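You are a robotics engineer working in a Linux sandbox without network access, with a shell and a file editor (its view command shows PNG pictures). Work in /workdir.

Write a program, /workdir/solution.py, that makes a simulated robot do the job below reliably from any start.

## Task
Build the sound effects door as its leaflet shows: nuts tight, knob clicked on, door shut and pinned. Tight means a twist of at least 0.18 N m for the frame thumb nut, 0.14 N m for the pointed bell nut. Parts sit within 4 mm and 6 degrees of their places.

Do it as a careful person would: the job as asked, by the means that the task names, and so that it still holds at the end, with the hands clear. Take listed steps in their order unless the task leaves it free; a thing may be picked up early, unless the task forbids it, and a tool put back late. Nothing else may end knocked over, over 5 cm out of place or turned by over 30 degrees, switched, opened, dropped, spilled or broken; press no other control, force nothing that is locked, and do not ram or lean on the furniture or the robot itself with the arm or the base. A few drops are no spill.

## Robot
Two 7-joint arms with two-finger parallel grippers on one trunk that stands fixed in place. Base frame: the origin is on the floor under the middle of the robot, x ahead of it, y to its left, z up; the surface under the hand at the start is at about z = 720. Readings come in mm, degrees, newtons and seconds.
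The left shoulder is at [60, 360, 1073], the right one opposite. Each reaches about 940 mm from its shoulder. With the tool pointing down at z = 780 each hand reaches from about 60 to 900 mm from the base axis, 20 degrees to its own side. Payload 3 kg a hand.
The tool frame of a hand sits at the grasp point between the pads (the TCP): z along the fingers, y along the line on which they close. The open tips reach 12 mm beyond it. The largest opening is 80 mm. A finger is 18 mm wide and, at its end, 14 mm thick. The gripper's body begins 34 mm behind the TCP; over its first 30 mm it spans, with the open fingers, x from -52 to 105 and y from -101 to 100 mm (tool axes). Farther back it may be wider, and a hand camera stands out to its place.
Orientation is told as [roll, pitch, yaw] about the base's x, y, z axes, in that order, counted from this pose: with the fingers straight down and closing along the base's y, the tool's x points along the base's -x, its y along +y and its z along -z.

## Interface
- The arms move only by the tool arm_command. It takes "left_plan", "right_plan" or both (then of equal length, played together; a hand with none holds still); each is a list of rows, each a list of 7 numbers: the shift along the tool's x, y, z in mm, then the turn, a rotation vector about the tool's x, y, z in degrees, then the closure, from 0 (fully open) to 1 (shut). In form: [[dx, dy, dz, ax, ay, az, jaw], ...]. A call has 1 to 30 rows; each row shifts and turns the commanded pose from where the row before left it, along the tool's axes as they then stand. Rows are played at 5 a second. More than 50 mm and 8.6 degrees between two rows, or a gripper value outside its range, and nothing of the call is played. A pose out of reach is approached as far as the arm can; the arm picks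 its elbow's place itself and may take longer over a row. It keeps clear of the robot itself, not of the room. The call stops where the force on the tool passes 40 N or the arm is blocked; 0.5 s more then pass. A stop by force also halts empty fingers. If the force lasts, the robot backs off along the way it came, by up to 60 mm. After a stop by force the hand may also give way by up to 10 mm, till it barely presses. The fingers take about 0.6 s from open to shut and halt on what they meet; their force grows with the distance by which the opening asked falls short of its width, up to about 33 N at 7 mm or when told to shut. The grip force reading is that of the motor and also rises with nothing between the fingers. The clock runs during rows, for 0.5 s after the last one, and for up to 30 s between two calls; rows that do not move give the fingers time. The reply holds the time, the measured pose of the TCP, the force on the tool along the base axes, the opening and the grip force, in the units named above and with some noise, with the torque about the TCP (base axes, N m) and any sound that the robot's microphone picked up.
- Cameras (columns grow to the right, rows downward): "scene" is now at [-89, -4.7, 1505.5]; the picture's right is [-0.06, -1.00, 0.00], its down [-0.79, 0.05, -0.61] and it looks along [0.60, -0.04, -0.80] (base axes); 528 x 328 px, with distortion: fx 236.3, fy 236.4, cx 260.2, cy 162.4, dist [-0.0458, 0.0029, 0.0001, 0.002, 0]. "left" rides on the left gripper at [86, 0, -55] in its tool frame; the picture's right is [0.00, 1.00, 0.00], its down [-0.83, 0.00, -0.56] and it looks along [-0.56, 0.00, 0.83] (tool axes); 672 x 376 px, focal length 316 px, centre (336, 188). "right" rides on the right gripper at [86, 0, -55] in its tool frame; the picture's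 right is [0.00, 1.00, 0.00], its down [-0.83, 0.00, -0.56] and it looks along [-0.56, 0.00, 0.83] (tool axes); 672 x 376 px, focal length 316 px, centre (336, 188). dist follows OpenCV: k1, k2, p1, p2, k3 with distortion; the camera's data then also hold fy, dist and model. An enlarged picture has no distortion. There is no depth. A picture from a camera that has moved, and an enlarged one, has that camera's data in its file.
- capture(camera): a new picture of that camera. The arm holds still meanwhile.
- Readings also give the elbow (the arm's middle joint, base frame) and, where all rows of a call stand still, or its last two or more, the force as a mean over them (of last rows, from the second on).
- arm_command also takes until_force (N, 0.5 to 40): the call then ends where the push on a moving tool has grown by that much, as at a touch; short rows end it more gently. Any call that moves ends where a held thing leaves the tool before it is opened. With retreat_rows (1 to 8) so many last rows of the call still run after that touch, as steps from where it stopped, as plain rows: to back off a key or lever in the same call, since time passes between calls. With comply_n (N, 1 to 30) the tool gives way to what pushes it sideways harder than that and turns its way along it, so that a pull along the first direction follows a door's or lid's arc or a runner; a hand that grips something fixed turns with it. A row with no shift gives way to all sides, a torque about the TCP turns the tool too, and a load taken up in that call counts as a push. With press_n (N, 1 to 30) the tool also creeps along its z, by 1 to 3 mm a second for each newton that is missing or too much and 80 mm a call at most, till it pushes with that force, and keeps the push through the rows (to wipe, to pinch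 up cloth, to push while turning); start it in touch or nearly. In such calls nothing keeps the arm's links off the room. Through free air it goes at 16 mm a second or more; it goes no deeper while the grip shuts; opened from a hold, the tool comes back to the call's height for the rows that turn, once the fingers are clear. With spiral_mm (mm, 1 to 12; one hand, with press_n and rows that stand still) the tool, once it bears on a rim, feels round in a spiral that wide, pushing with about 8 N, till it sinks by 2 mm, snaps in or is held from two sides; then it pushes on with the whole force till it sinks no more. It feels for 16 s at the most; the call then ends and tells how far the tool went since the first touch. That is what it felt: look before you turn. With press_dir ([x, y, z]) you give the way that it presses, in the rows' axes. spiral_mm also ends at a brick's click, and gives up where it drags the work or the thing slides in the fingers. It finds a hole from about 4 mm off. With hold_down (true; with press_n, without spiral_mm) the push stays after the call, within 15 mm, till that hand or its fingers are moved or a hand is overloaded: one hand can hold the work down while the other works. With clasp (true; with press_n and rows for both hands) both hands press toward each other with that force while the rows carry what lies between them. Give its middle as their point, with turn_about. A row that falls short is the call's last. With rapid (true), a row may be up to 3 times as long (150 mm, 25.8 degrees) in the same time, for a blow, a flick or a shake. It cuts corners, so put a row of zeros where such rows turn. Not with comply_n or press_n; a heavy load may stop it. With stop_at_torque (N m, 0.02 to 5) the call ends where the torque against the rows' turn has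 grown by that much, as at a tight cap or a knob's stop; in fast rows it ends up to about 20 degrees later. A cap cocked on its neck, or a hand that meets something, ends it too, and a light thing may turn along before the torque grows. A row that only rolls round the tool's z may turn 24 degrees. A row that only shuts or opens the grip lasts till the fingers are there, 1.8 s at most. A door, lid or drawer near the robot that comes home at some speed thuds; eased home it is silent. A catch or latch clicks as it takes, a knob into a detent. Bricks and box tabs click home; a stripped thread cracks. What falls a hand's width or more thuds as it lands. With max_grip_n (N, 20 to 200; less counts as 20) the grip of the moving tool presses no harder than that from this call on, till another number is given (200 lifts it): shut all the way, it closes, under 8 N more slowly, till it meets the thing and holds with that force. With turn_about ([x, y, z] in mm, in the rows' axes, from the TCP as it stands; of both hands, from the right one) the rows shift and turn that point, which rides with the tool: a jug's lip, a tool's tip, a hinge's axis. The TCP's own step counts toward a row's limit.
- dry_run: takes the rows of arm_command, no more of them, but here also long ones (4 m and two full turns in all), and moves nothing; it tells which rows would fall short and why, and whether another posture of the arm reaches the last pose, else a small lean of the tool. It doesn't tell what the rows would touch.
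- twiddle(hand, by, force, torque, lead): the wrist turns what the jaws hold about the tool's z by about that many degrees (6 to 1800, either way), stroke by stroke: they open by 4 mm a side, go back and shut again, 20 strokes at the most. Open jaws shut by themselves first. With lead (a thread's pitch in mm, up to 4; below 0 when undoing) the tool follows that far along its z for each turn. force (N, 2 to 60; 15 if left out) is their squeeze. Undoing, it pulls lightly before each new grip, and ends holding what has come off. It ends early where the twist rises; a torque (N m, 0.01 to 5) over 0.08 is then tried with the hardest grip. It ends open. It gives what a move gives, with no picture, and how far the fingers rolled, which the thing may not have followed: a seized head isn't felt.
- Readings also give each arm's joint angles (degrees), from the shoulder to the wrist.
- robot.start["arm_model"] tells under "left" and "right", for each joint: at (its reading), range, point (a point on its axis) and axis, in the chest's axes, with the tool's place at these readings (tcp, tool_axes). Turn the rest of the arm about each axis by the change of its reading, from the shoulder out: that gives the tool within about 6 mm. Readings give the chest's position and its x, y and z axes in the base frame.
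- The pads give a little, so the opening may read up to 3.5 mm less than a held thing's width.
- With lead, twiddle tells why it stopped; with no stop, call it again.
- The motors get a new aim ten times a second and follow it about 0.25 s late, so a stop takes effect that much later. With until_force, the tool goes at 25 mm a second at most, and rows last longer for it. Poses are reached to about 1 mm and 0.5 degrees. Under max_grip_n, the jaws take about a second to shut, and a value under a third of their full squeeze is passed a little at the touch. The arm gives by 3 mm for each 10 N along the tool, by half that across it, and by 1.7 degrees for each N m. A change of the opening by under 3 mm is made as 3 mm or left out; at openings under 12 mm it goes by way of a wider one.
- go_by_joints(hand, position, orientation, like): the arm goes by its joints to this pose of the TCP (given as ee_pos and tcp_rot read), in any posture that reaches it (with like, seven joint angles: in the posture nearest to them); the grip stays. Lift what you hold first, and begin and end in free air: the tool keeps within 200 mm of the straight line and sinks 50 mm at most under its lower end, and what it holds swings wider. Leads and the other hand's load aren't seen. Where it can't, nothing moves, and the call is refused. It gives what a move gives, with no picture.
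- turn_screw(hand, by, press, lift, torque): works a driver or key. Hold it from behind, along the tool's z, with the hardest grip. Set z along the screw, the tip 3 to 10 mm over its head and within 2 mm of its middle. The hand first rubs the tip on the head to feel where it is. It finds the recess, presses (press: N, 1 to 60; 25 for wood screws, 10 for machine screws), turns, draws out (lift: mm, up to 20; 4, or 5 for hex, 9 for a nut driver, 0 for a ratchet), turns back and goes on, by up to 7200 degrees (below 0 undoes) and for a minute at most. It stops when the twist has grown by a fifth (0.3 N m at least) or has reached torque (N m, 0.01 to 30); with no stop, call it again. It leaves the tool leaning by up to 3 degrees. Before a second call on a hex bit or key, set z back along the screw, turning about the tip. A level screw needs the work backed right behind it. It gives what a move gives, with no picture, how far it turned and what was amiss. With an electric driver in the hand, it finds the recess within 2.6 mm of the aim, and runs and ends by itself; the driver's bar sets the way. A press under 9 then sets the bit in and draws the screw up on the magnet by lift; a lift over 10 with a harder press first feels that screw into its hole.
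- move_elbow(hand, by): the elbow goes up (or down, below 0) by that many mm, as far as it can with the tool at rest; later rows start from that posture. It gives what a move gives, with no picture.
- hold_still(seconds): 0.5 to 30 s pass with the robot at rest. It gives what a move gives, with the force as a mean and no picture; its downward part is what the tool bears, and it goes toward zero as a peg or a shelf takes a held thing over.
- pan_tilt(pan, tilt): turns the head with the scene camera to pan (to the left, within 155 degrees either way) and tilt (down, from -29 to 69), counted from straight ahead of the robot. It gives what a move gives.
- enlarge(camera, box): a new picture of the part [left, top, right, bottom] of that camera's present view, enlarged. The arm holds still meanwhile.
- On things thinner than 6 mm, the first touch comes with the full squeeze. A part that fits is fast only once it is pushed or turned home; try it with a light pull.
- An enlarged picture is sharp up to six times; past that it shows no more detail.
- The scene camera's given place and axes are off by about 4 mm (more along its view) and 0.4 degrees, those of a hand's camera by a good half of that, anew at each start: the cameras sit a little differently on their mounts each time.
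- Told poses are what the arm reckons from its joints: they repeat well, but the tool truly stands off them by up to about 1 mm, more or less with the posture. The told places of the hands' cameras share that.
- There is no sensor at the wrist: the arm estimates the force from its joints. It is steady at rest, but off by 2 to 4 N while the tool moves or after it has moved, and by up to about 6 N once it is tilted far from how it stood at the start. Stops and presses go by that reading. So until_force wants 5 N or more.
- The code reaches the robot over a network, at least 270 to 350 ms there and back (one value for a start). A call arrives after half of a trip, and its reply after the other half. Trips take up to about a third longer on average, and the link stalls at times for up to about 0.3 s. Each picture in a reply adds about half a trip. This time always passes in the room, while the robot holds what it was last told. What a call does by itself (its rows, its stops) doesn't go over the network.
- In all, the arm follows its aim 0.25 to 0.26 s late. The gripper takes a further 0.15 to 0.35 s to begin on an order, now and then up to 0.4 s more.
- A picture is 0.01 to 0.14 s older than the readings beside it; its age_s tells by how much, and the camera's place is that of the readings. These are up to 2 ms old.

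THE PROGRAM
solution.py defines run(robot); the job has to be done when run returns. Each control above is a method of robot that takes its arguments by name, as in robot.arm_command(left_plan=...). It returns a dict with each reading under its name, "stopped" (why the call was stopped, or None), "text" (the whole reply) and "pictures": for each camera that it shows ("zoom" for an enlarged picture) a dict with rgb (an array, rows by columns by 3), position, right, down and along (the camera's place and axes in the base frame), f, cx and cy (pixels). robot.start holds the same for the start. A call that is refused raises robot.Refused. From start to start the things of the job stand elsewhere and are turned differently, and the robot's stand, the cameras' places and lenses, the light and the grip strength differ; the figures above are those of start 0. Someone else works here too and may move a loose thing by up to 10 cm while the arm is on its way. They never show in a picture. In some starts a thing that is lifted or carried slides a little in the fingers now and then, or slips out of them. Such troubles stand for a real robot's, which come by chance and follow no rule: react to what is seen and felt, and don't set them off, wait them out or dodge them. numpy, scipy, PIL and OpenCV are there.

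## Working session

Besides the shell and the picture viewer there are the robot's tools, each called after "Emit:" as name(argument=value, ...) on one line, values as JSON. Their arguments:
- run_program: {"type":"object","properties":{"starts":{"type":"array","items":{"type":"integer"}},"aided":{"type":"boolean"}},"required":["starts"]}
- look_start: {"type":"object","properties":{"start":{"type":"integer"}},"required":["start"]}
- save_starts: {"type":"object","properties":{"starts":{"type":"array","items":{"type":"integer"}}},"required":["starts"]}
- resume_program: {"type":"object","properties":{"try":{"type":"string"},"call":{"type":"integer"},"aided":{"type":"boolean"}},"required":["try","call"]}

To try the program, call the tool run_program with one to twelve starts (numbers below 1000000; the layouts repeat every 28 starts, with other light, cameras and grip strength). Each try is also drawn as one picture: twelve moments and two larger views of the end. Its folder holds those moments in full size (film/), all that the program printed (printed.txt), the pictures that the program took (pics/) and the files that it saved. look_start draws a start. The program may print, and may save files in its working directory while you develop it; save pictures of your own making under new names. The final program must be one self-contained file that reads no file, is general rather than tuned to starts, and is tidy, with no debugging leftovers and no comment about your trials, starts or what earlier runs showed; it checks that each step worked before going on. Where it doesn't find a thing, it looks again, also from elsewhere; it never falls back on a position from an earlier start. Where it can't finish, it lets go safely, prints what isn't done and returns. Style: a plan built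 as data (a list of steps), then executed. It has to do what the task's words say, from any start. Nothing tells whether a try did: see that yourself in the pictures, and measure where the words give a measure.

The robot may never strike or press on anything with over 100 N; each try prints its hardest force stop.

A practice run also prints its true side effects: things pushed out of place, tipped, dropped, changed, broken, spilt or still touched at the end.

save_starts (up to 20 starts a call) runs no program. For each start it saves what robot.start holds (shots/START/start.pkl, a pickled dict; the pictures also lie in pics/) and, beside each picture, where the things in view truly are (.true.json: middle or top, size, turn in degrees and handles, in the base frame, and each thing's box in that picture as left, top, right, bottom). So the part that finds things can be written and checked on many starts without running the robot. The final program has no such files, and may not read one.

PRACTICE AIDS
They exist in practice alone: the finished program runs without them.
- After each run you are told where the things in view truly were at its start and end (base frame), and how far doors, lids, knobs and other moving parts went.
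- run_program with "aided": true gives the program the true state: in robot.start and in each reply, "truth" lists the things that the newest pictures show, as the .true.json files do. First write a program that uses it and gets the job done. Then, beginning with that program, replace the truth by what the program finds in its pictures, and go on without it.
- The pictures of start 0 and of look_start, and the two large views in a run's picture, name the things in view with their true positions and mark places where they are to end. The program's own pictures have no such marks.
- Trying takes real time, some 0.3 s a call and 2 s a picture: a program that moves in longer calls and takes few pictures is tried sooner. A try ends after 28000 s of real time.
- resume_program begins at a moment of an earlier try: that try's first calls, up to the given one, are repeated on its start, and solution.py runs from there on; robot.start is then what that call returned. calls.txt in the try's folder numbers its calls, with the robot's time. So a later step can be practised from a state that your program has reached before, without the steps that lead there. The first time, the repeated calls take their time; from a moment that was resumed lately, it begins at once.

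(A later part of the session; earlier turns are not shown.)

```bash
cd /workdir && cat src/77_* src/90_* src/95_*
```

```text
# ---------------------------------------------------------------- finding the kit

LARGE = ("plinth", "door", "hinge post", "latch post", "lintel")
SMALL = ("first nut", "second nut", "bell nut", "pin", "knob", "dome")
FAINT, LIKELY, CONFIRMED, SURE = 0.3, 0.5, 0.62, 0.8
LEAN = 8
SCENE_ERROR, MOUNT_ERROR = (4, 4, 5, 0.4, 0.4, 0.4), (3, 3, 3, 0.3, 0.3, 0.3)


def sightings(cell, search, thing, rests, middle, radius, lean=0):
    others = [other for other in cell.known() if other not in cell.companions(thing) and not cell.holder(other)]
    return search.find(thing, rests, middle, radius, others, cell.table, lean)


def relocate(cell, thing, pose, rest):
    cell.move(thing, pose)
    thing.rest = rest
    if rest is None:
        thing.rest_as_it_is()
    elif rest is LAID_OUT["door"]:
        cell["door rest"].pose = thing.spot()


def hand_view(cell, point, distance, elevation, unlike=()):
    """A picture of a point by the nearest empty hand that can see it, from another side than some others; or None."""
    sides = itertools.product(range(0, 360, 30), (elevation, elevation - 15, elevation - 30))
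    eyes = [aim(point, side, lowered, distance) for side, lowered in sides]
    solids = [solid for thing in cell.known() for solid in thing.solids()]
    sights = [(point + 35 * unit(eye[:3, 3] - point))[None] for eye in eyes]
    costs = [1 + eye[2, 2] + 3 * hidden(sight, eye[:3, 3], solids)[0] + CHANCE.uniform(0, 0.2)
             + sum(3 * (eye[:3, 2] @ picture.eye[:3, 2]) ** 4 for picture in unlike) for eye, sight in zip(eyes, sights)]
    for arm in sorted(cell.arms, key=lambda arm: np.linalg.norm(arm.shoulder - point)):
        posture, _ = viewpoint(cell, arm, eyes, costs, arm.other.berth(arm.other.waiting()))
        if posture is not None and not arm.load:
            arm.other.park()
            arm.set_opening(80)
            arm.travel(posture)
            return arm.capture()
    return None


def views(cell, near):
    """Pictures in which to search, each with a circle: first round a place, then farther and from elsewhere."""
    overview = cell.overview()
    yield overview, near, 220
    yield hand_view(cell, near, 400, 85), near, 300
    yield overview, near, 800
    for aside in (40, -40):
        yield cell.overview(aside), 700 * heading(cell.pan + aside), 500
    places = ground(near, 620, 280)
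    for place in sorted(places[cell.table.margin(places) > 0], key=lambda place: np.linalg.norm(place - near)):
        yield hand_view(cell, place, 420, 70), place, 300


def confirm(cell, thing, pose):
    """The score, pose and rest from a close look at a thing that seems to be about there, as it is laid out."""
    middle = apply(pose, thing.centre)
    with supposing(cell):
        relocate(cell, thing, pose, LAID_OUT[thing.kind])
        picture = hand_view(cell, middle, 190 + thing.size / 2, 65)
    if picture is None:
        return NOT_FOUND
    return sightings(cell, Search(picture), thing, [LAID_OUT[thing.kind]], middle, 25 + thing.size / 5)[0]


def fallen_rests(thing):
    """The ways in which a part may lie on the table or on the plinth, or stand in its holder."""
    raised = [shift(0, 0, PLINTH_HEIGHT) @ rest for rest in RESTS[thing.kind]]
    return RESTS[thing.kind] + raised + ([LAID_OUT["door"]] if thing.kind == "door" else [])


def weigh(cell, thing, pose, rest, pictures, searches):
    """The score, pose and rest that a guess comes to in several pictures; with no rest it is free in all ways."""
    others = [other for other in cell.known() if not (rest is LAID_OUT["door"] and other.kind == "door rest")]
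    solids = [solid for other in others for solid in other.solids()]
    with supposing(cell):
        thing.pose, thing.rest = pose if rest is not None else climb(thing, pose, searches, solids), rest
        chains, (share,) = cell.attempt(pictures, [thing], WIDE if rest is not None else (2.5, 1.2, 0.8))
    pose = chain_pose(chains[thing])
    paint = np.mean([search.paint_scores(thing, pose[None], solids) for search in searches])
    if overlaps(thing, pose, [other for other in others if other.firm], 3) or apply(pose, thing.skin)[:, 2].min() < TABLE_Z - 3:
        return 0.0, pose, rest
    return share * min(1.0, 0.25 + paint) * (1 if rest is not None else 0.92), pose, rest


def examine(cell, thing, pose):
    """The score, pose and rest from two close looks at a thing that seems to be about there, however it lies."""
    pictures, searches, guesses = [], [], []
    for _ in range(2):
        with supposing(cell):
            thing.pose, middle = pose, apply(pose, thing.centre)
            picture = hand_view(cell, middle, 190 + thing.size / 2, 65, [search.picture for search in searches])
        if picture is None:
            break
        searches.append(Search(picture))
        found = sightings(cell, searches[-1], thing, fallen_rests(thing), middle, 45 + thing.size / 5, LEAN)
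        guesses += [case for case in distinct(found, thing) if case[0] > FAINT][:8]
        if not guesses:
            return NOT_FOUND
        pose = best_first(guesses)[0][1]
        pictures += [picture] + (cell.enlarge(picture, apply(pose, thing.centre), 80) if thing.kind in ROUND else [])
    cases = [NOT_FOUND] + [weigh(cell, thing, pose, rest, pictures, searches) for _, pose, rest in guesses]
    if best_first(cases)[0][0] < SURE:
        cases += [weigh(cell, thing, pose, None, pictures, searches) for _, pose, _ in guesses]
    return best_first(cases)[0]


def distinct(sighted, thing):
    """The sightings that are not much like a better one."""
    kept = []
    for case in sighted[:-1]:
        points = apply(case[1], [thing.centre, thing.centre + 30 * Z])
        if not any(rest is case[2] and np.abs(apply(pose, [thing.centre, thing.centre + 30 * Z]) - points).max() < 6
                   for _, pose, rest in kept):
            kept.append(case)
    return kept


def locate(cell, thing, near, fallen):
    """Finds a thing that is not where it was thought to be, beginning near a place.

    The longer nothing better is found, the weaker a sighting will do.
    """
    rests, lean, least, check = (fallen_rests(thing), LEAN, FAINT, examine) if fallen else (
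        [LAID_OUT[thing.kind]], 0, LIKELY, confirm)
    tried, best = [np.full(3, np.inf)], NOT_FOUND
    for count, (picture, middle, radius) in enumerate(views(cell, near * (1, 1, 0) + TABLE_Z * Z)):
        found = sightings(cell, Search(picture), thing, rests, middle, radius, lean) if picture else []
        enough, most = max(0.76 - 0.03 * count, LIKELY + 0.05), len(tried) + 2
        for pose in (pose for score, pose, _ in found if score > least):
            if best[0] < enough and len(tried) < most and np.linalg.norm(tried - apply(pose, thing.centre), axis=1).min() > 30:
                tried.append(apply(pose, thing.centre))
                best = best_first([best, check(cell, thing, pose)])[0]
        if best[0] >= enough:
            relocate(cell, thing, *best[1:])
            return cell.table.clear_round(thing.points())
    raise Trouble(f"the {thing.name} is not found")


def mount_from_fingers(pictures):
    """The share of the open fingers' edges that the best fit finds, and how the camera sits according to it."""
    cases = []
    for guess in itertools.product((-4, 0, 4), (-4, 0, 4), (-5, 0, 5)):
        mount = Unknown(np.eye(4), MOUNT_ERROR)
        mount.pose = shift(guess)
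        views = [(picture, [LENS, mount], [], []) for picture in pictures]
        cases.append((fit(views, [(open_fingers(), [np.eye(4)])], reaches=(2.5, 1.2, 0.7))[0], mount))
    return max(cases, key=lambda case: case[0])


def calibrate(cell, arm):
    """Finds how a hand's camera sits on its mount, from the hand's fingers and two views of the plinth."""
    plinth, pictures = cell["plinth"], []
    arm.other.park()
    arm.set_opening(80)
    for _ in range(2):
        eyes = [aim(plinth.pose[:3, 3], side, 60, 260) for side in range(0, 360, 30)]
        costs = [sum(8 * max(eye[:2, 2] @ earlier.eye[:2, 2], 0) for earlier in pictures) for eye in eyes]
        posture, _ = viewpoint(cell, arm, eyes, costs, arm.other.berth())
        if posture is None:
            raise Trouble(f"the {arm.side} hand cannot see the plinth")
        arm.travel(posture)
        pictures.append(arm.capture())
    fingers = [closer for side in (46, -46) for closer in cell.enlarge(pictures[-1], apply(arm.pose, (0, side, 3)), 30)]
    finger_share, mount = mount_from_fingers(fingers)
    item = plinth.shape, cell.chain(plinth, {}, arm.side)
    stances = [[picture.stance, Unknown(np.eye(4), np.divide(STANCE_ERROR, 2)), LENS] for picture in pictures]
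    plinth_share, = fit([(picture, stance + [mount.pose], picture.blockers, []) for picture, stance in zip(pictures, stances)],
                        [item], reaches=(8, 4, 2))
    if min(finger_share, plinth_share) < 0.6:
        raise Trouble(f"the {arm.side} camera's view does not agree with its place")
    fit([(picture, stance + [mount], picture.blockers, [item]) for picture, stance in zip(pictures, stances)]
        + [(picture, [LENS, mount], [], [(open_fingers(), [np.eye(4)])]) for picture in fingers], [], reaches=(2, 1.2, 0.7))
    arm.lens, plinth.pose = LENS @ mount.pose, chain_pose(item[1])


def trim_scene_camera(cell, picture, plinth_spread):
    """Finds how the scene camera sits on its mount, and measures the things on the table anew."""
    things, error = cell.loose(), Unknown(np.eye(4), SCENE_ERROR)
    error.pose = picture.lens
    spreads = [plinth_spread if thing is cell["plinth"] else 12 for thing in things]
    chains = [[Unknown(thing.spot(), (spread, spread, 0.3, 0.1, 0.1, spread / 4)), thing.rest]
              for thing, spread in zip(things, spreads)]
    items = [(thing.shape, chain) for thing, chain in zip(things, chains)]
    fit([(picture, [picture.stance, error], picture.blockers, [])], items, reaches=(8, 4, 2, 1.2))
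    for thing, chain in zip(things, chains):
        thing.pose = chain_pose(chain)
    cell.scene_lens = picture.lens = error.pose
    picture.eye = picture.stance @ picture.lens


def survey(cell):
    """Finds everything that the head sees, and returns the parts that a hand should look at."""
    search = Search(cell.overview())
    cell.table, doubtful = Table(search), []
    for thing in cell.known():
        thing.lose()
    for name in LARGE + ("leaflet", "pin block") + SMALL:
        thing, plinth = cell[name], cell["plinth"].pose
        middle = search.middle if plinth is None else plinth[:3, 3]
        score, thing.pose, _ = sightings(cell, search, thing, [thing.rest], middle, 480)[0]
        if name in SMALL or name in LARGE and score < SURE:
            doubtful.append(thing)
        if score < LIKELY - 0.05:
            thing.pose = None
        elif name in LARGE:
            trim_scene_camera(cell, search.picture, 12)
        if name == "lintel" and cell["door"].pose is not None:
            cell["door rest"].pose = cell["door"].spot()
    return doubtful


def find_kit(cell):
    """Finds all parts, and how the three cameras sit."""
    doubtful = survey(cell)
    for thing in [cell["plinth"]] + [thing for thing in doubtful if thing is not cell["plinth"]]:
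        score, thing.pose, _ = NOT_FOUND if thing.pose is None else confirm(cell, thing, thing.pose)
        if score < CONFIRMED:
            thing.pose = None
            locate(cell, thing, 600 * heading(cell.pan), fallen=False)
        relocate(cell, thing, thing.pose, thing.rest)
        if thing is cell["plinth"]:
            for arm in sorted(cell.arms, key=lambda arm: np.linalg.norm(arm.pose[:3, 3] - thing.pose[:3, 3])):
                calibrate(cell, arm)
    search = Search(cell.overview())
    trim_scene_camera(cell, search.picture, 0.5)
    cell.table.note_clutter(search, [solid for thing in cell.known() for solid in thing.solids()])


# ---------------------------------------------------------------- the plan


@dataclass(eq=False)
class Step:
    """One step of the leaflet. A part that is fitted goes in along its own -z."""
    title: str
    part: str
    host: str                       # what it is fitted to
    seat: object                    # its pose at the end of the step, as a function of the cell
    depth: float = 0                # how far it goes in from the first contact
    marks: tuple = ((0, 0, 0),)     # its points that make that contact
    drive: object = Fitting.lower   # how it is taken home
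    action: object = fit_part
    tilt: float = 120               # how far the tool may lean from the part's axis
    lead_in: tuple = (0, 0, 35)     # from where it comes to hover over its seat
    backed: float = 0               # how far behind its seat the other hand takes the push
    torque: float = 0               # the twist (N m) from which it is tight
    drop: float = 0                 # how far short of its seat it may be let go
    pivot: tuple = (0, 0, 0)        # round which point it has play once it is in
    play: tuple = (0.5, 0.5, 1.5, 1, 1, 0.01)


def on(host, pose):
    return lambda cell: cell[host].pose @ pose


def door_seat(cell, ajar=NEARLY_SHUT):
    return cell["hinge post"].pose @ shift(PINTLE) @ turn(Z, -ajar) @ shift(-KNUCKLE)


def lintel_seat(cell):
    left, right = (apply(cell[post].pose, POST_HEIGHT * Z) for post in ("hinge post", "latch post"))
    return shift((left + right) / 2) @ turn(Z, azimuth(right - left))


def post_step(post, x):
    return Step(f"stand the {post} in its socket", post, "plinth", on("plinth", shift(x, SOCKET_Y, 0)),
                TENON_LENGTH, ((0, 0, -TENON_LENGTH),), play=(0.3, 0.3, 1.5, 0.7, 0.7, 1))


def nut_step(nut, post):
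    return Step(f"tighten a thumb nut on the {post}", nut, post, on(post, shift(0, 0, POST_HEIGHT + LINTEL_HEIGHT)),
                STUD_TOP - POST_HEIGHT - LINTEL_HEIGHT, drive=Fitting.screw, tilt=NUT_LEAN, torque=0.18)


HINGED = {"pivot": KNUCKLE, "play": (0.4, 0.4, 1.5, 0.4, 0.4, 4)}
PLAN = [
    post_step("hinge post", -SOCKET_X),
    post_step("latch post", SOCKET_X),
    Step("hang the door", "door", "hinge post", lambda cell: door_seat(cell, cell.ajar),
         20.2, (KNUCKLE, KNUCKLE + HINGE_SPACING * Z), Fitting.hang, lead_in=(0, -50, 0), **HINGED),
    Step("click the knob on", "knob", "door", on("door", SPINDLE), 9.3, drive=Fitting.click, tilt=60, backed=DOOR_BACK),
    Step("shut the door", "door", "hinge post", door_seat, drive=None, action=shut_door, **HINGED),
    Step("pin the door", "pin", "door", on("door", shift(HASP_EYE - PIN_SHANK * Z)), PIN_SHANK, drive=Fitting.bolt,
         tilt=90, lead_in=(0, 0, 20), drop=9, pivot=(0, 0, PIN_SHANK), play=(0.5, 0.5, 1.5, 3, 3, 0.01)),
    Step("lay the lintel on the posts", "lintel", "plinth", lintel_seat, STUD_TOP - POST_HEIGHT,
         ((-SOCKET_X, 0, 0), (SOCKET_X, 0, 0)), tilt=20, play=(1, 1, 1.5, 0.5, 0.5, 0.5)),
    nut_step("first nut", "hinge post"),
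    nut_step("second nut", "latch post"),
    Step("put the dome on", "dome", "lintel", on("lintel", shift(0, 0, DOME_SEAT)), BELL_STUD_TOP - DOME_SEAT, tilt=45),
    Step("tighten the bell nut", "bell nut", "lintel", on("lintel", shift(0, 0, DOME_SEAT + DOME_HEIGHT)),
         BELL_STUD_TOP - DOME_SEAT - DOME_HEIGHT, drive=Fitting.screw, tilt=NUT_LEAN, torque=0.14),
]


# ---------------------------------------------------------------- carrying out the plan

TRIES = 8


def feel_hands(cell):
    """Notes what has slipped out of a hand."""
    for arm in cell.arms:
        if arm.load:
            arm.play([arm.pose] * 5)
            if arm.opening < 1.5:
                arm.load.lose()
                arm.load = None


def look_round(cell, part):
    """Finds the parts anew that a fallen one has knocked aside."""
    for other in cell.loose():
        if other is not part and not other.firm and near_to(part.points(), other.points(), 25).any():
            if cell.measure(look_over(cell, other), [other], least=CONFIRMED):
                other.lose()
                locate(cell, other, other.last_seen, fallen=True)


def recover(cell, step, afresh):
    """Takes the hands away after trouble, and finds the frame and the step's part again."""
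    feel_hands(cell)
    part, plinth = cell[step.part], cell["plinth"]
    arm = cell.holder(part)
    if arm and (afresh or not look_at(cell, arm, part)):
        put_away(cell, arm)
    if cell.measure([cell.overview()], cell.built(), needed=[plinth]):
        locate(cell, plinth, plinth.middle(), fallen=False)
    if part.pose is None and not found_in_place(cell, step):
        locate(cell, part, part.last_seen, fallen=True)
        part.faint = np.linalg.norm(part.middle() - part.last_seen) < 8
        look_round(cell, part)


def persist(cell, action, step):
    for attempt in range(TRIES):
        try:
            if attempt or cell[step.part].pose is None:
                recover(cell, step, afresh=attempt % 3 == 0)
            return action(cell, step)
        except Trouble as trouble:
            print(f"Trouble with the step '{step.title}': {trouble}.")
    raise Trouble(f"the step '{step.title}' is given up")


def prepare(cell):
    for _ in range(3):
        try:
            find_kit(cell)
            return choose_ajar(cell)
        except Trouble as trouble:
            print(f"Trouble with finding the kit: {trouble}.")
    raise Trouble("the kit is not found")


def stand_down(cell):
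    """Sets down what is still held and takes the hands away."""
    for _ in range(TRIES):
        try:
            feel_hands(cell)
            for arm in cell.arms:
                if arm.load:
                    put_away(cell, arm)
            return cell.park()
        except Trouble as trouble:
            print(f"Trouble with clearing the hands: {trouble}.")


def run(robot):
    cell = Cell(robot)
    try:
        prepare(cell)
        for step in PLAN:
            for coming in PLAN[len(cell.done):]:
                if coming.drive and not cell[coming.part].handy:
                    persist(cell, bring_within_reach, coming)
            persist(cell, step.action, step)
            cell.done.append(step)
    except Trouble as trouble:
        print(f"Stopping: {trouble}.")
    stand_down(cell)
    left = [step.title for step in PLAN[len(cell.done):]]
    print(f"Not done: {'; '.join(left)}." if left else "The door is built, shut and pinned.")
```

```bash
cd /workdir && cat src/80_* src/85_*
```

```text
# ---------------------------------------------------------------- handling parts


def look_at(cell, arm, part, least=0.5):
    """Measures a part with a hand's camera, and tells whether it is where it was thought to be."""
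    picture = arm.capture()
    closer = cell.enlarge(picture, part.middle(), 80) if part.kind in ROUND else []
    return not cell.measure([picture] + closer, [part], least=least)


def close_on(arm, part, grip, spin=np.eye(4)):
    tool = part.pose @ spin @ grip.tool
    arm.glide(tool @ shift(0, 0, -25))
    stopped = arm.line(tool, 4, until_force=7)["stopped"]
    if not stopped:
        arm.set_opening(0)
    if stopped or not grip.width - 5 < arm.opening < grip.width + 2:
        grip.cost += 1
        let_go(arm, grip)
        raise Trouble(f"the {arm.side} hand has not got the {part.name}")
    arm.load, arm.grip, arm.in_hand = part, grip, inv(grip.tool)


def let_go(arm, grip):
    arm.load = None
    arm.set_opening(grip.opening)
    arm.glide(arm.pose @ shift(0, 0, -STAND_OFF), 10)


def check_hold(cell, arm):
    if not look_at(cell, arm, arm.load):
        raise Trouble(f"the {arm.load.name} is not seen in the {arm.side} hand")


def check_place(cell, arm, part):
    if not look_at(cell, arm, part, 0.4 if part.faint else 0.72):
        part.lose()
        raise Trouble(f"the {part.name} is not where it was")


def pick_up(cell, part, stand):
    arm = stand.arm
    arm.other.park()
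    arm.set_opening(stand.grip.opening)
    arm.travel(stand.postures[0])
    part.spin(stand.symmetry)
    check_place(cell, arm, part)
    close_on(arm, part, stand.grip)
    arm.glide(shift(0, 0, LIFT) @ arm.pose, 8)
    check_hold(cell, arm)


def hand_over(cell, part, giver, taker, postures):
    giving, taking, spin = postures
    taker.arm.park()
    giver.arm.travel(giving[1])
    check_hold(cell, giver.arm)
    taker.arm.set_opening(taker.grip.opening)
    taker.arm.travel(taking[0])
    if not look_at(cell, taker.arm, part):
        raise Trouble(f"the {taker.arm.side} hand does not see the {part.name}")
    close_on(taker.arm, part, taker.grip, spin)
    let_go(giver.arm, giver.grip)
    part.spin(spin)
    giver.arm.park()
    check_hold(cell, taker.arm)


def fetch(cell, part, way):
    """Brings a part into the last hand of a way, and returns that stand."""
    if not cell.holder(part):
        pick_up(cell, part, way.stands[0])
    for giver, taker, postures in zip(way.stands, way.stands[1:], way.meetings):
        hand_over(cell, part, giver, taker, postures)
    return way.stands[-1]


def set_down(cell, part, stand, spot, rest):
    """Lowers a held part till it meets the table, and lets it go."""
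    arm, pose = stand.arm, spot @ rest @ stand.symmetry
    arm.other.park()
    arm.travel(stand.postures[2])
    height = 8 if look_at(cell, arm, part) else 30
    arm.glide(shift(0, 0, height) @ pose @ inv(arm.in_hand))
    if not arm.line(shift(0, 0, -height) @ pose @ inv(arm.in_hand), 1.5, until_force=5)["stopped"]:
        raise Trouble(f"the {part.name} meets no table")
    part.pose, part.rest = pose, rest @ stand.symmetry
    let_go(arm, stand.grip)
    check_place(cell, arm, part)


def move_to_better_spot(cell, step, cost_as_it_lies=np.inf):
    """Tells whether a better spot for the step's part was found."""
    part, found = cell[step.part], way_to_better_spot(cell, step, cost_as_it_lies)
    if found:
        way, spot, rest = found
        set_down(cell, part, fetch(cell, part, way), spot, rest)
    return bool(found)


def sweep_clear(cell, part):
    """Pushes a part that no hand can grip towards open ground; it has to be found anew afterwards."""
    found = best_sweep(cell, part)
    if not found:
        raise Trouble(f"no hand reaches the {part.name}")
    arm, postures = found
    above, behind, pushed, away = arm.tool(postures)
    arm.other.park()
    arm.set_opening(0)
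    arm.travel(postures[0])
    if not arm.line(behind, 4, until_force=7)["stopped"]:
        arm.line(pushed, 4, until_force=8)
    moved = (arm.pose[:3, 3] - behind[:3, 3]) * (1, 1, 0)
    arm.glide(shift(away[:3, 3] - pushed[:3, 3]) @ arm.pose, 8)
    part.pose = shift(moved) @ part.pose
    arm.park()
    part.lose()


def put_away(cell, arm):
    """Sets a hand's load down on a free spot: lying if the hand can lay it, or else as it hangs."""
    part = arm.load
    for rest in RESTS[part.kind] + [resting(part.kind, part.pose[2, :3])]:
        for spot in free_spots(cell, part, rest)[:20]:
            for stand in picks(cell, part, spot @ rest, [arm.grip]):
                if stand.arm is arm:
                    return set_down(cell, part, stand, spot, rest)
    raise Trouble(f"no free spot is found for the {part.name}")


# ---------------------------------------------------------------- fitting parts


class Fitting:
    """The work on one step, once a hand holds its part."""

    def __init__(self, cell, step, stand):
        self.cell, self.step, self.stand, self.planned_seat = cell, step, stand, step.seat(cell)
        self.arm, self.part = stand.arm, cell[step.part]

    def tool(self, height, aside=(0, 0, 0), spin=0):
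        """The tool's pose with the part so high over its seat."""
        over = shift(np.add(aside, height * Z)) @ turn(Z, spin)
        return self.step.seat(self.cell) @ over @ self.stand.symmetry @ inv(self.arm.in_hand)

    def height(self):
        return apply(inv(self.step.seat(self.cell)), self.part.pose[:3, 3])[2]

    def pictures(self, arm, closely=True):
        picture = arm.capture()
        marks = apply(self.part.pose, self.step.marks) if closely else ()
        return [picture] + [closer for mark in marks for closer in self.cell.enlarge(picture, mark, 75)]

    def measure(self, pictures):
        """Measures the part and all that is built."""
        things = [self.part] + [thing for thing in self.cell.built() if thing is not self.part]
        unseen = self.cell.measure(pictures, things, needed=[self.part, self.cell[self.step.host]])
        if unseen:
            raise Trouble(f"the {unseen[0].name} is not where it should be")

    def look(self, closely=True):
        self.measure(self.pictures(self.arm, closely) + self.pictures(self.arm.other, closely))

    def hover(self, posts):
        """Brings the part to just over its place and measures it there."""
        watcher = self.arm.other
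        watcher.park()
        self.arm.travel(self.stand.postures[0])
        watcher.travel(posts[-1])
        self.look(closely=False)
        self.arm.glide(self.tool(self.step.depth + HOVER, self.step.lead_in))
        self.arm.glide(self.tool(self.step.depth + HOVER), 8)
        pictures = self.pictures(self.arm)
        for posture in posts[::-1]:
            watcher.travel(posture)
            pictures += self.pictures(watcher)
        self.measure(pictures)

    def enter(self, down_to, force):
        self.arm.glide(self.tool(self.step.depth + 3), 3)
        return self.arm.line(self.tool(down_to), 2, until_force=force)

    def release(self):
        self.part.fitted_by = self.step
        let_go(self.arm, self.stand.grip)

    def lower(self):
        """Lets a part down into its place, and wiggles it if it binds on the way."""
        self.enter(-2.5, 12)
        if 2.5 < self.height() < self.step.depth - 2:
            heights = np.arange(self.height(), -2.5, -1.0)
            self.arm.play([self.tool(height, spin=0.7 * np.sin(k * np.pi / 3)) for k, height in enumerate(heights)],
                          until_force=24)
        if self.height() > 2.5:
            raise Trouble(f"the {self.part.name} does not go in")
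        self.release()
        self.part.pose = self.step.seat(self.cell) @ self.stand.symmetry

    def hang(self):
        self.enter(-2, 12)
        if self.height() > 2.5:
            raise Trouble("the door does not go onto its pintles")
        self.arm.line(door_seat(self.cell, self.cell.ajar - NEARLY_SHUT) @ inv(self.arm.in_hand), 2)
        self.release()

    def click(self):
        """Squeezes the knob home between its hand and the other hand's fingertips behind the door."""
        worker, backer, seat, postures = self.arm, self.arm.other, self.step.seat(self.cell), self.stand.backing
        push, moved = -seat[:3, 2], seat @ inv(self.planned_seat)
        backer.set_opening(0)
        backer.travel(postures[0])
        backer.glide(shift(-8.5 * push) @ moved @ backer.tool(postures[1]), 5)
        self.enter(2, 8)
        if self.height() > 5:
            raise Trouble("the knob does not go onto its spindle")
        aims, before = {arm: arm.pose[:3, 3] for arm in (worker, backer)}, worker.reading("ft_force")
        moves, heard = {worker: 1.2 * push, backer: -1.0 * push}, None
        while not heard and (before - worker.reading("ft_force")) @ push < 34 and self.height() > -10:
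            heard = self.cell.nudge(moves).get("heard")
            aims = {arm: aims[arm] + moves[arm] for arm in aims}
        self.cell.nudge({arm: ((arm.pose[:3, 3] - aims[arm]) @ push + 3 * (arm is backer)) * push for arm in aims}, 3)
        backer.glide(backer.tool(postures[0]))
        if not heard:
            raise Trouble("the knob does not click")
        self.part.fast = True
        self.release()

    def bolt(self):
        """Sets the pin into the hasp, leads the hasp over the latch and lets the pin drop through both."""
        self.enter(PIN_SHANK - 6.5, 8)
        if self.height() > PIN_SHANK - 4.5:
            raise Trouble("the pin does not go into the hasp")
        self.cell.move(self.cell["door"], door_seat(self.cell, 0))
        latch = apply(self.cell["latch post"].pose, LATCH_EYE)
        aside = apply(inv(self.step.seat(self.cell)), latch) * (1, 1, 0)
        self.arm.line(self.tool(PIN_SHANK - 7.5, aside), 1.5, until_force=8)
        self.arm.line(self.tool(self.step.drop, aside), 2, until_force=8)
        if self.height() > self.step.drop + 2:
            raise Trouble("the pin does not go into the latch")
        self.release()
        self.part.pose = self.step.seat(self.cell) @ self.stand.symmetry

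    def screw(self):
        """Sets a nut on its stud and turns it tight."""
        self.enter(2, 6)
        if self.height() > self.step.depth - 2.5:
            raise Trouble(f"the {self.part.name} does not go onto its stud")
        self.part.fitted_by, self.arm.load = self.step, None
        self.tighten()

    def tighten(self):
        """Takes a nut that stands on its stud anew along the stud's axis and turns it tight."""
        arm, grip = self.arm, self.stand.grip
        arm.set_opening(grip.opening)
        arm.glide(self.step.seat(self.cell) @ shift(0, 0, self.height() + 1) @ self.stand.symmetry @ grip.tool, 4)
        arm.other.park()
        before = arm.pose[2, 3]
        self.part.fast = twiddle_tight(arm, self.step.torque)
        self.part.pose = shift(0, 0, arm.pose[2, 3] - before) @ self.part.pose
        self.release()
        if not self.part.fast:
            raise Trouble(f"the {self.part.name} does not get tight")
        self.part.pose = self.step.seat(self.cell) @ self.stand.symmetry

    def carry_out(self, posts):
        self.hover(posts)
        try:
            self.step.drive(self)
        except Trouble:
            if self.arm.load:
                self.arm.line(self.tool(self.step.depth + HOVER), 3)
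            raise


def twiddle_tight(arm, torque):
    """Turns a nut till its twist is well over the given torque, and tells whether that came about."""
    for margin in (1.4, 1.4, 1.4, 1.4, 1.2):
        reply = arm.cell.call("twiddle", hand=arm.side, by=1080, torque=margin * torque, lead=1.0)
        arm.jaw = 1 - arm.opening / 80
        if reply["stopped"]:
            return "torque asked for" in reply["stopped"]
    return False


# ---------------------------------------------------------------- the actions of the plan


def bring_within_reach(cell, step):
    """Moves a part to a better spot now, if it can, where it could not be fitted well from where it lies."""
    part = cell[step.part]
    with foreseeing(cell, step):
        cost = np.inf if cell.holder(part) else way_to_fit(cell, step).cost
    part.handy = cost < GOOD_ENOUGH or move_to_better_spot(cell, step, cost)
    if cell.holder(part):
        put_away(cell, cell.holder(part))


def look_over(cell, part):
    """Pictures of a part from wherever a hand sees it well."""
    picture = hand_view(cell, part.middle(), 280, 50)
    if picture is None:
        raise Trouble(f"no hand can see the {part.name}")
    return [picture] + cell.enlarge(picture, part.middle(), 140)


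def seen_on_frame(cell, part, pictures, least=0.5):
    things = [part] + [thing for thing in cell.built() if thing is not part]
    return not cell.measure(pictures, things, needed=[part], least=least)


def inspect(cell, step, pictures):
    """Checks that a part sits in its place."""
    part = cell[step.part]
    if not seen_on_frame(cell, part, pictures):
        part.lose()
        raise Trouble(f"the {part.name} is not seen in its place")
    error = inv(step.seat(cell)) @ part.pose
    if np.linalg.norm(apply(error, step.pivot) - step.pivot) > 3 or angle_between(error[:3, 2], Z) > 5:
        part.fast = False
        if not step.torque:
            part.rest_as_it_is()
        raise Trouble(f"the {part.name} is not home")


def found_in_place(cell, step):
    """Whether a part that was lost close to its place is there after all, or on the way in."""
    part, seat = cell[step.part], step.seat(cell)
    if np.linalg.norm(apply(seat, part.centre) - part.last_seen) > 100 or step.backed and not part.fast:
        return False
    with supposing(cell):
        part.pose = seat
        pictures = look_over(cell, part)
    for height in np.arange(0, step.depth, 5):
        part.pose, part.fitted_by = seat @ shift(0, 0, height), step
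        if seen_on_frame(cell, part, pictures, CONFIRMED):
            return True
    part.pose, part.fitted_by = None, None
    return False


def tighten_again(cell, step):
    stand = min(placings(cell, step), key=lambda stand: stand.cost, default=None)
    if not stand:
        raise Trouble(f"no hand reaches the {step.part}")
    fitting = Fitting(cell, step, stand)
    stand.arm.travel(stand.postures[0])
    fitting.measure(fitting.pictures(stand.arm))
    fitting.tighten()


def fit_part(cell, step):
    part = cell[step.part]
    if part.fitted_by:
        if step.torque and not part.fast:
            tighten_again(cell, step)
        return inspect(cell, step, look_over(cell, part))
    way, posts = watched_way(cell, step)
    if not way and move_to_better_spot(cell, step):
        way, posts = watched_way(cell, step)
    if not way:
        if not cell.holder(part):
            sweep_clear(cell, part)
        raise Trouble(f"no way was found to fit the {part.name}")
    fitting = Fitting(cell, step, way.stands[-1])
    fetch(cell, part, way)
    fitting.carry_out(posts)
    inspect(cell, step, fitting.pictures(fitting.arm) + fitting.pictures(fitting.arm.other, not step.torque))
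    fitting.arm.other.park()


def door_ajar(cell):
    return -azimuth((inv(cell["hinge post"].pose) @ cell["door"].pose)[:2, 0])


def shut_door(cell, step):
    """Takes an open door by its top and swings it to."""
    door = cell["door"]
    if door_ajar(cell) < NEARLY_SHUT + 2:
        return
    stand = min(swings(cell, door_ajar(cell)), key=lambda stand: stand.cost, default=None)
    if not stand:
        raise Trouble("no hand can shut the door")
    arm = stand.arm
    arm.other.park()
    arm.set_opening(stand.grip.opening)
    arm.travel(stand.postures[0])
    if cell.measure([arm.capture()], cell.built(), needed=[door]):
        raise Trouble("the door is not where it was")
    close_on(arm, door, stand.grip)
    start, ajar = arm.pose, door_ajar(cell)
    try:
        arm.expect_free(arm.play([door_seat(cell, angle) @ inv(door_seat(cell, ajar)) @ start
                                  for angle in np.linspace(ajar, 0.5, int(ajar / 2) + 2)[1:]]))
    finally:
        let_go(arm, stand.grip)
    if cell.measure([arm.capture()], cell.built(), needed=[door]) or door_ajar(cell) > NEARLY_SHUT + 2:
        raise Trouble("the door is not shut")
```

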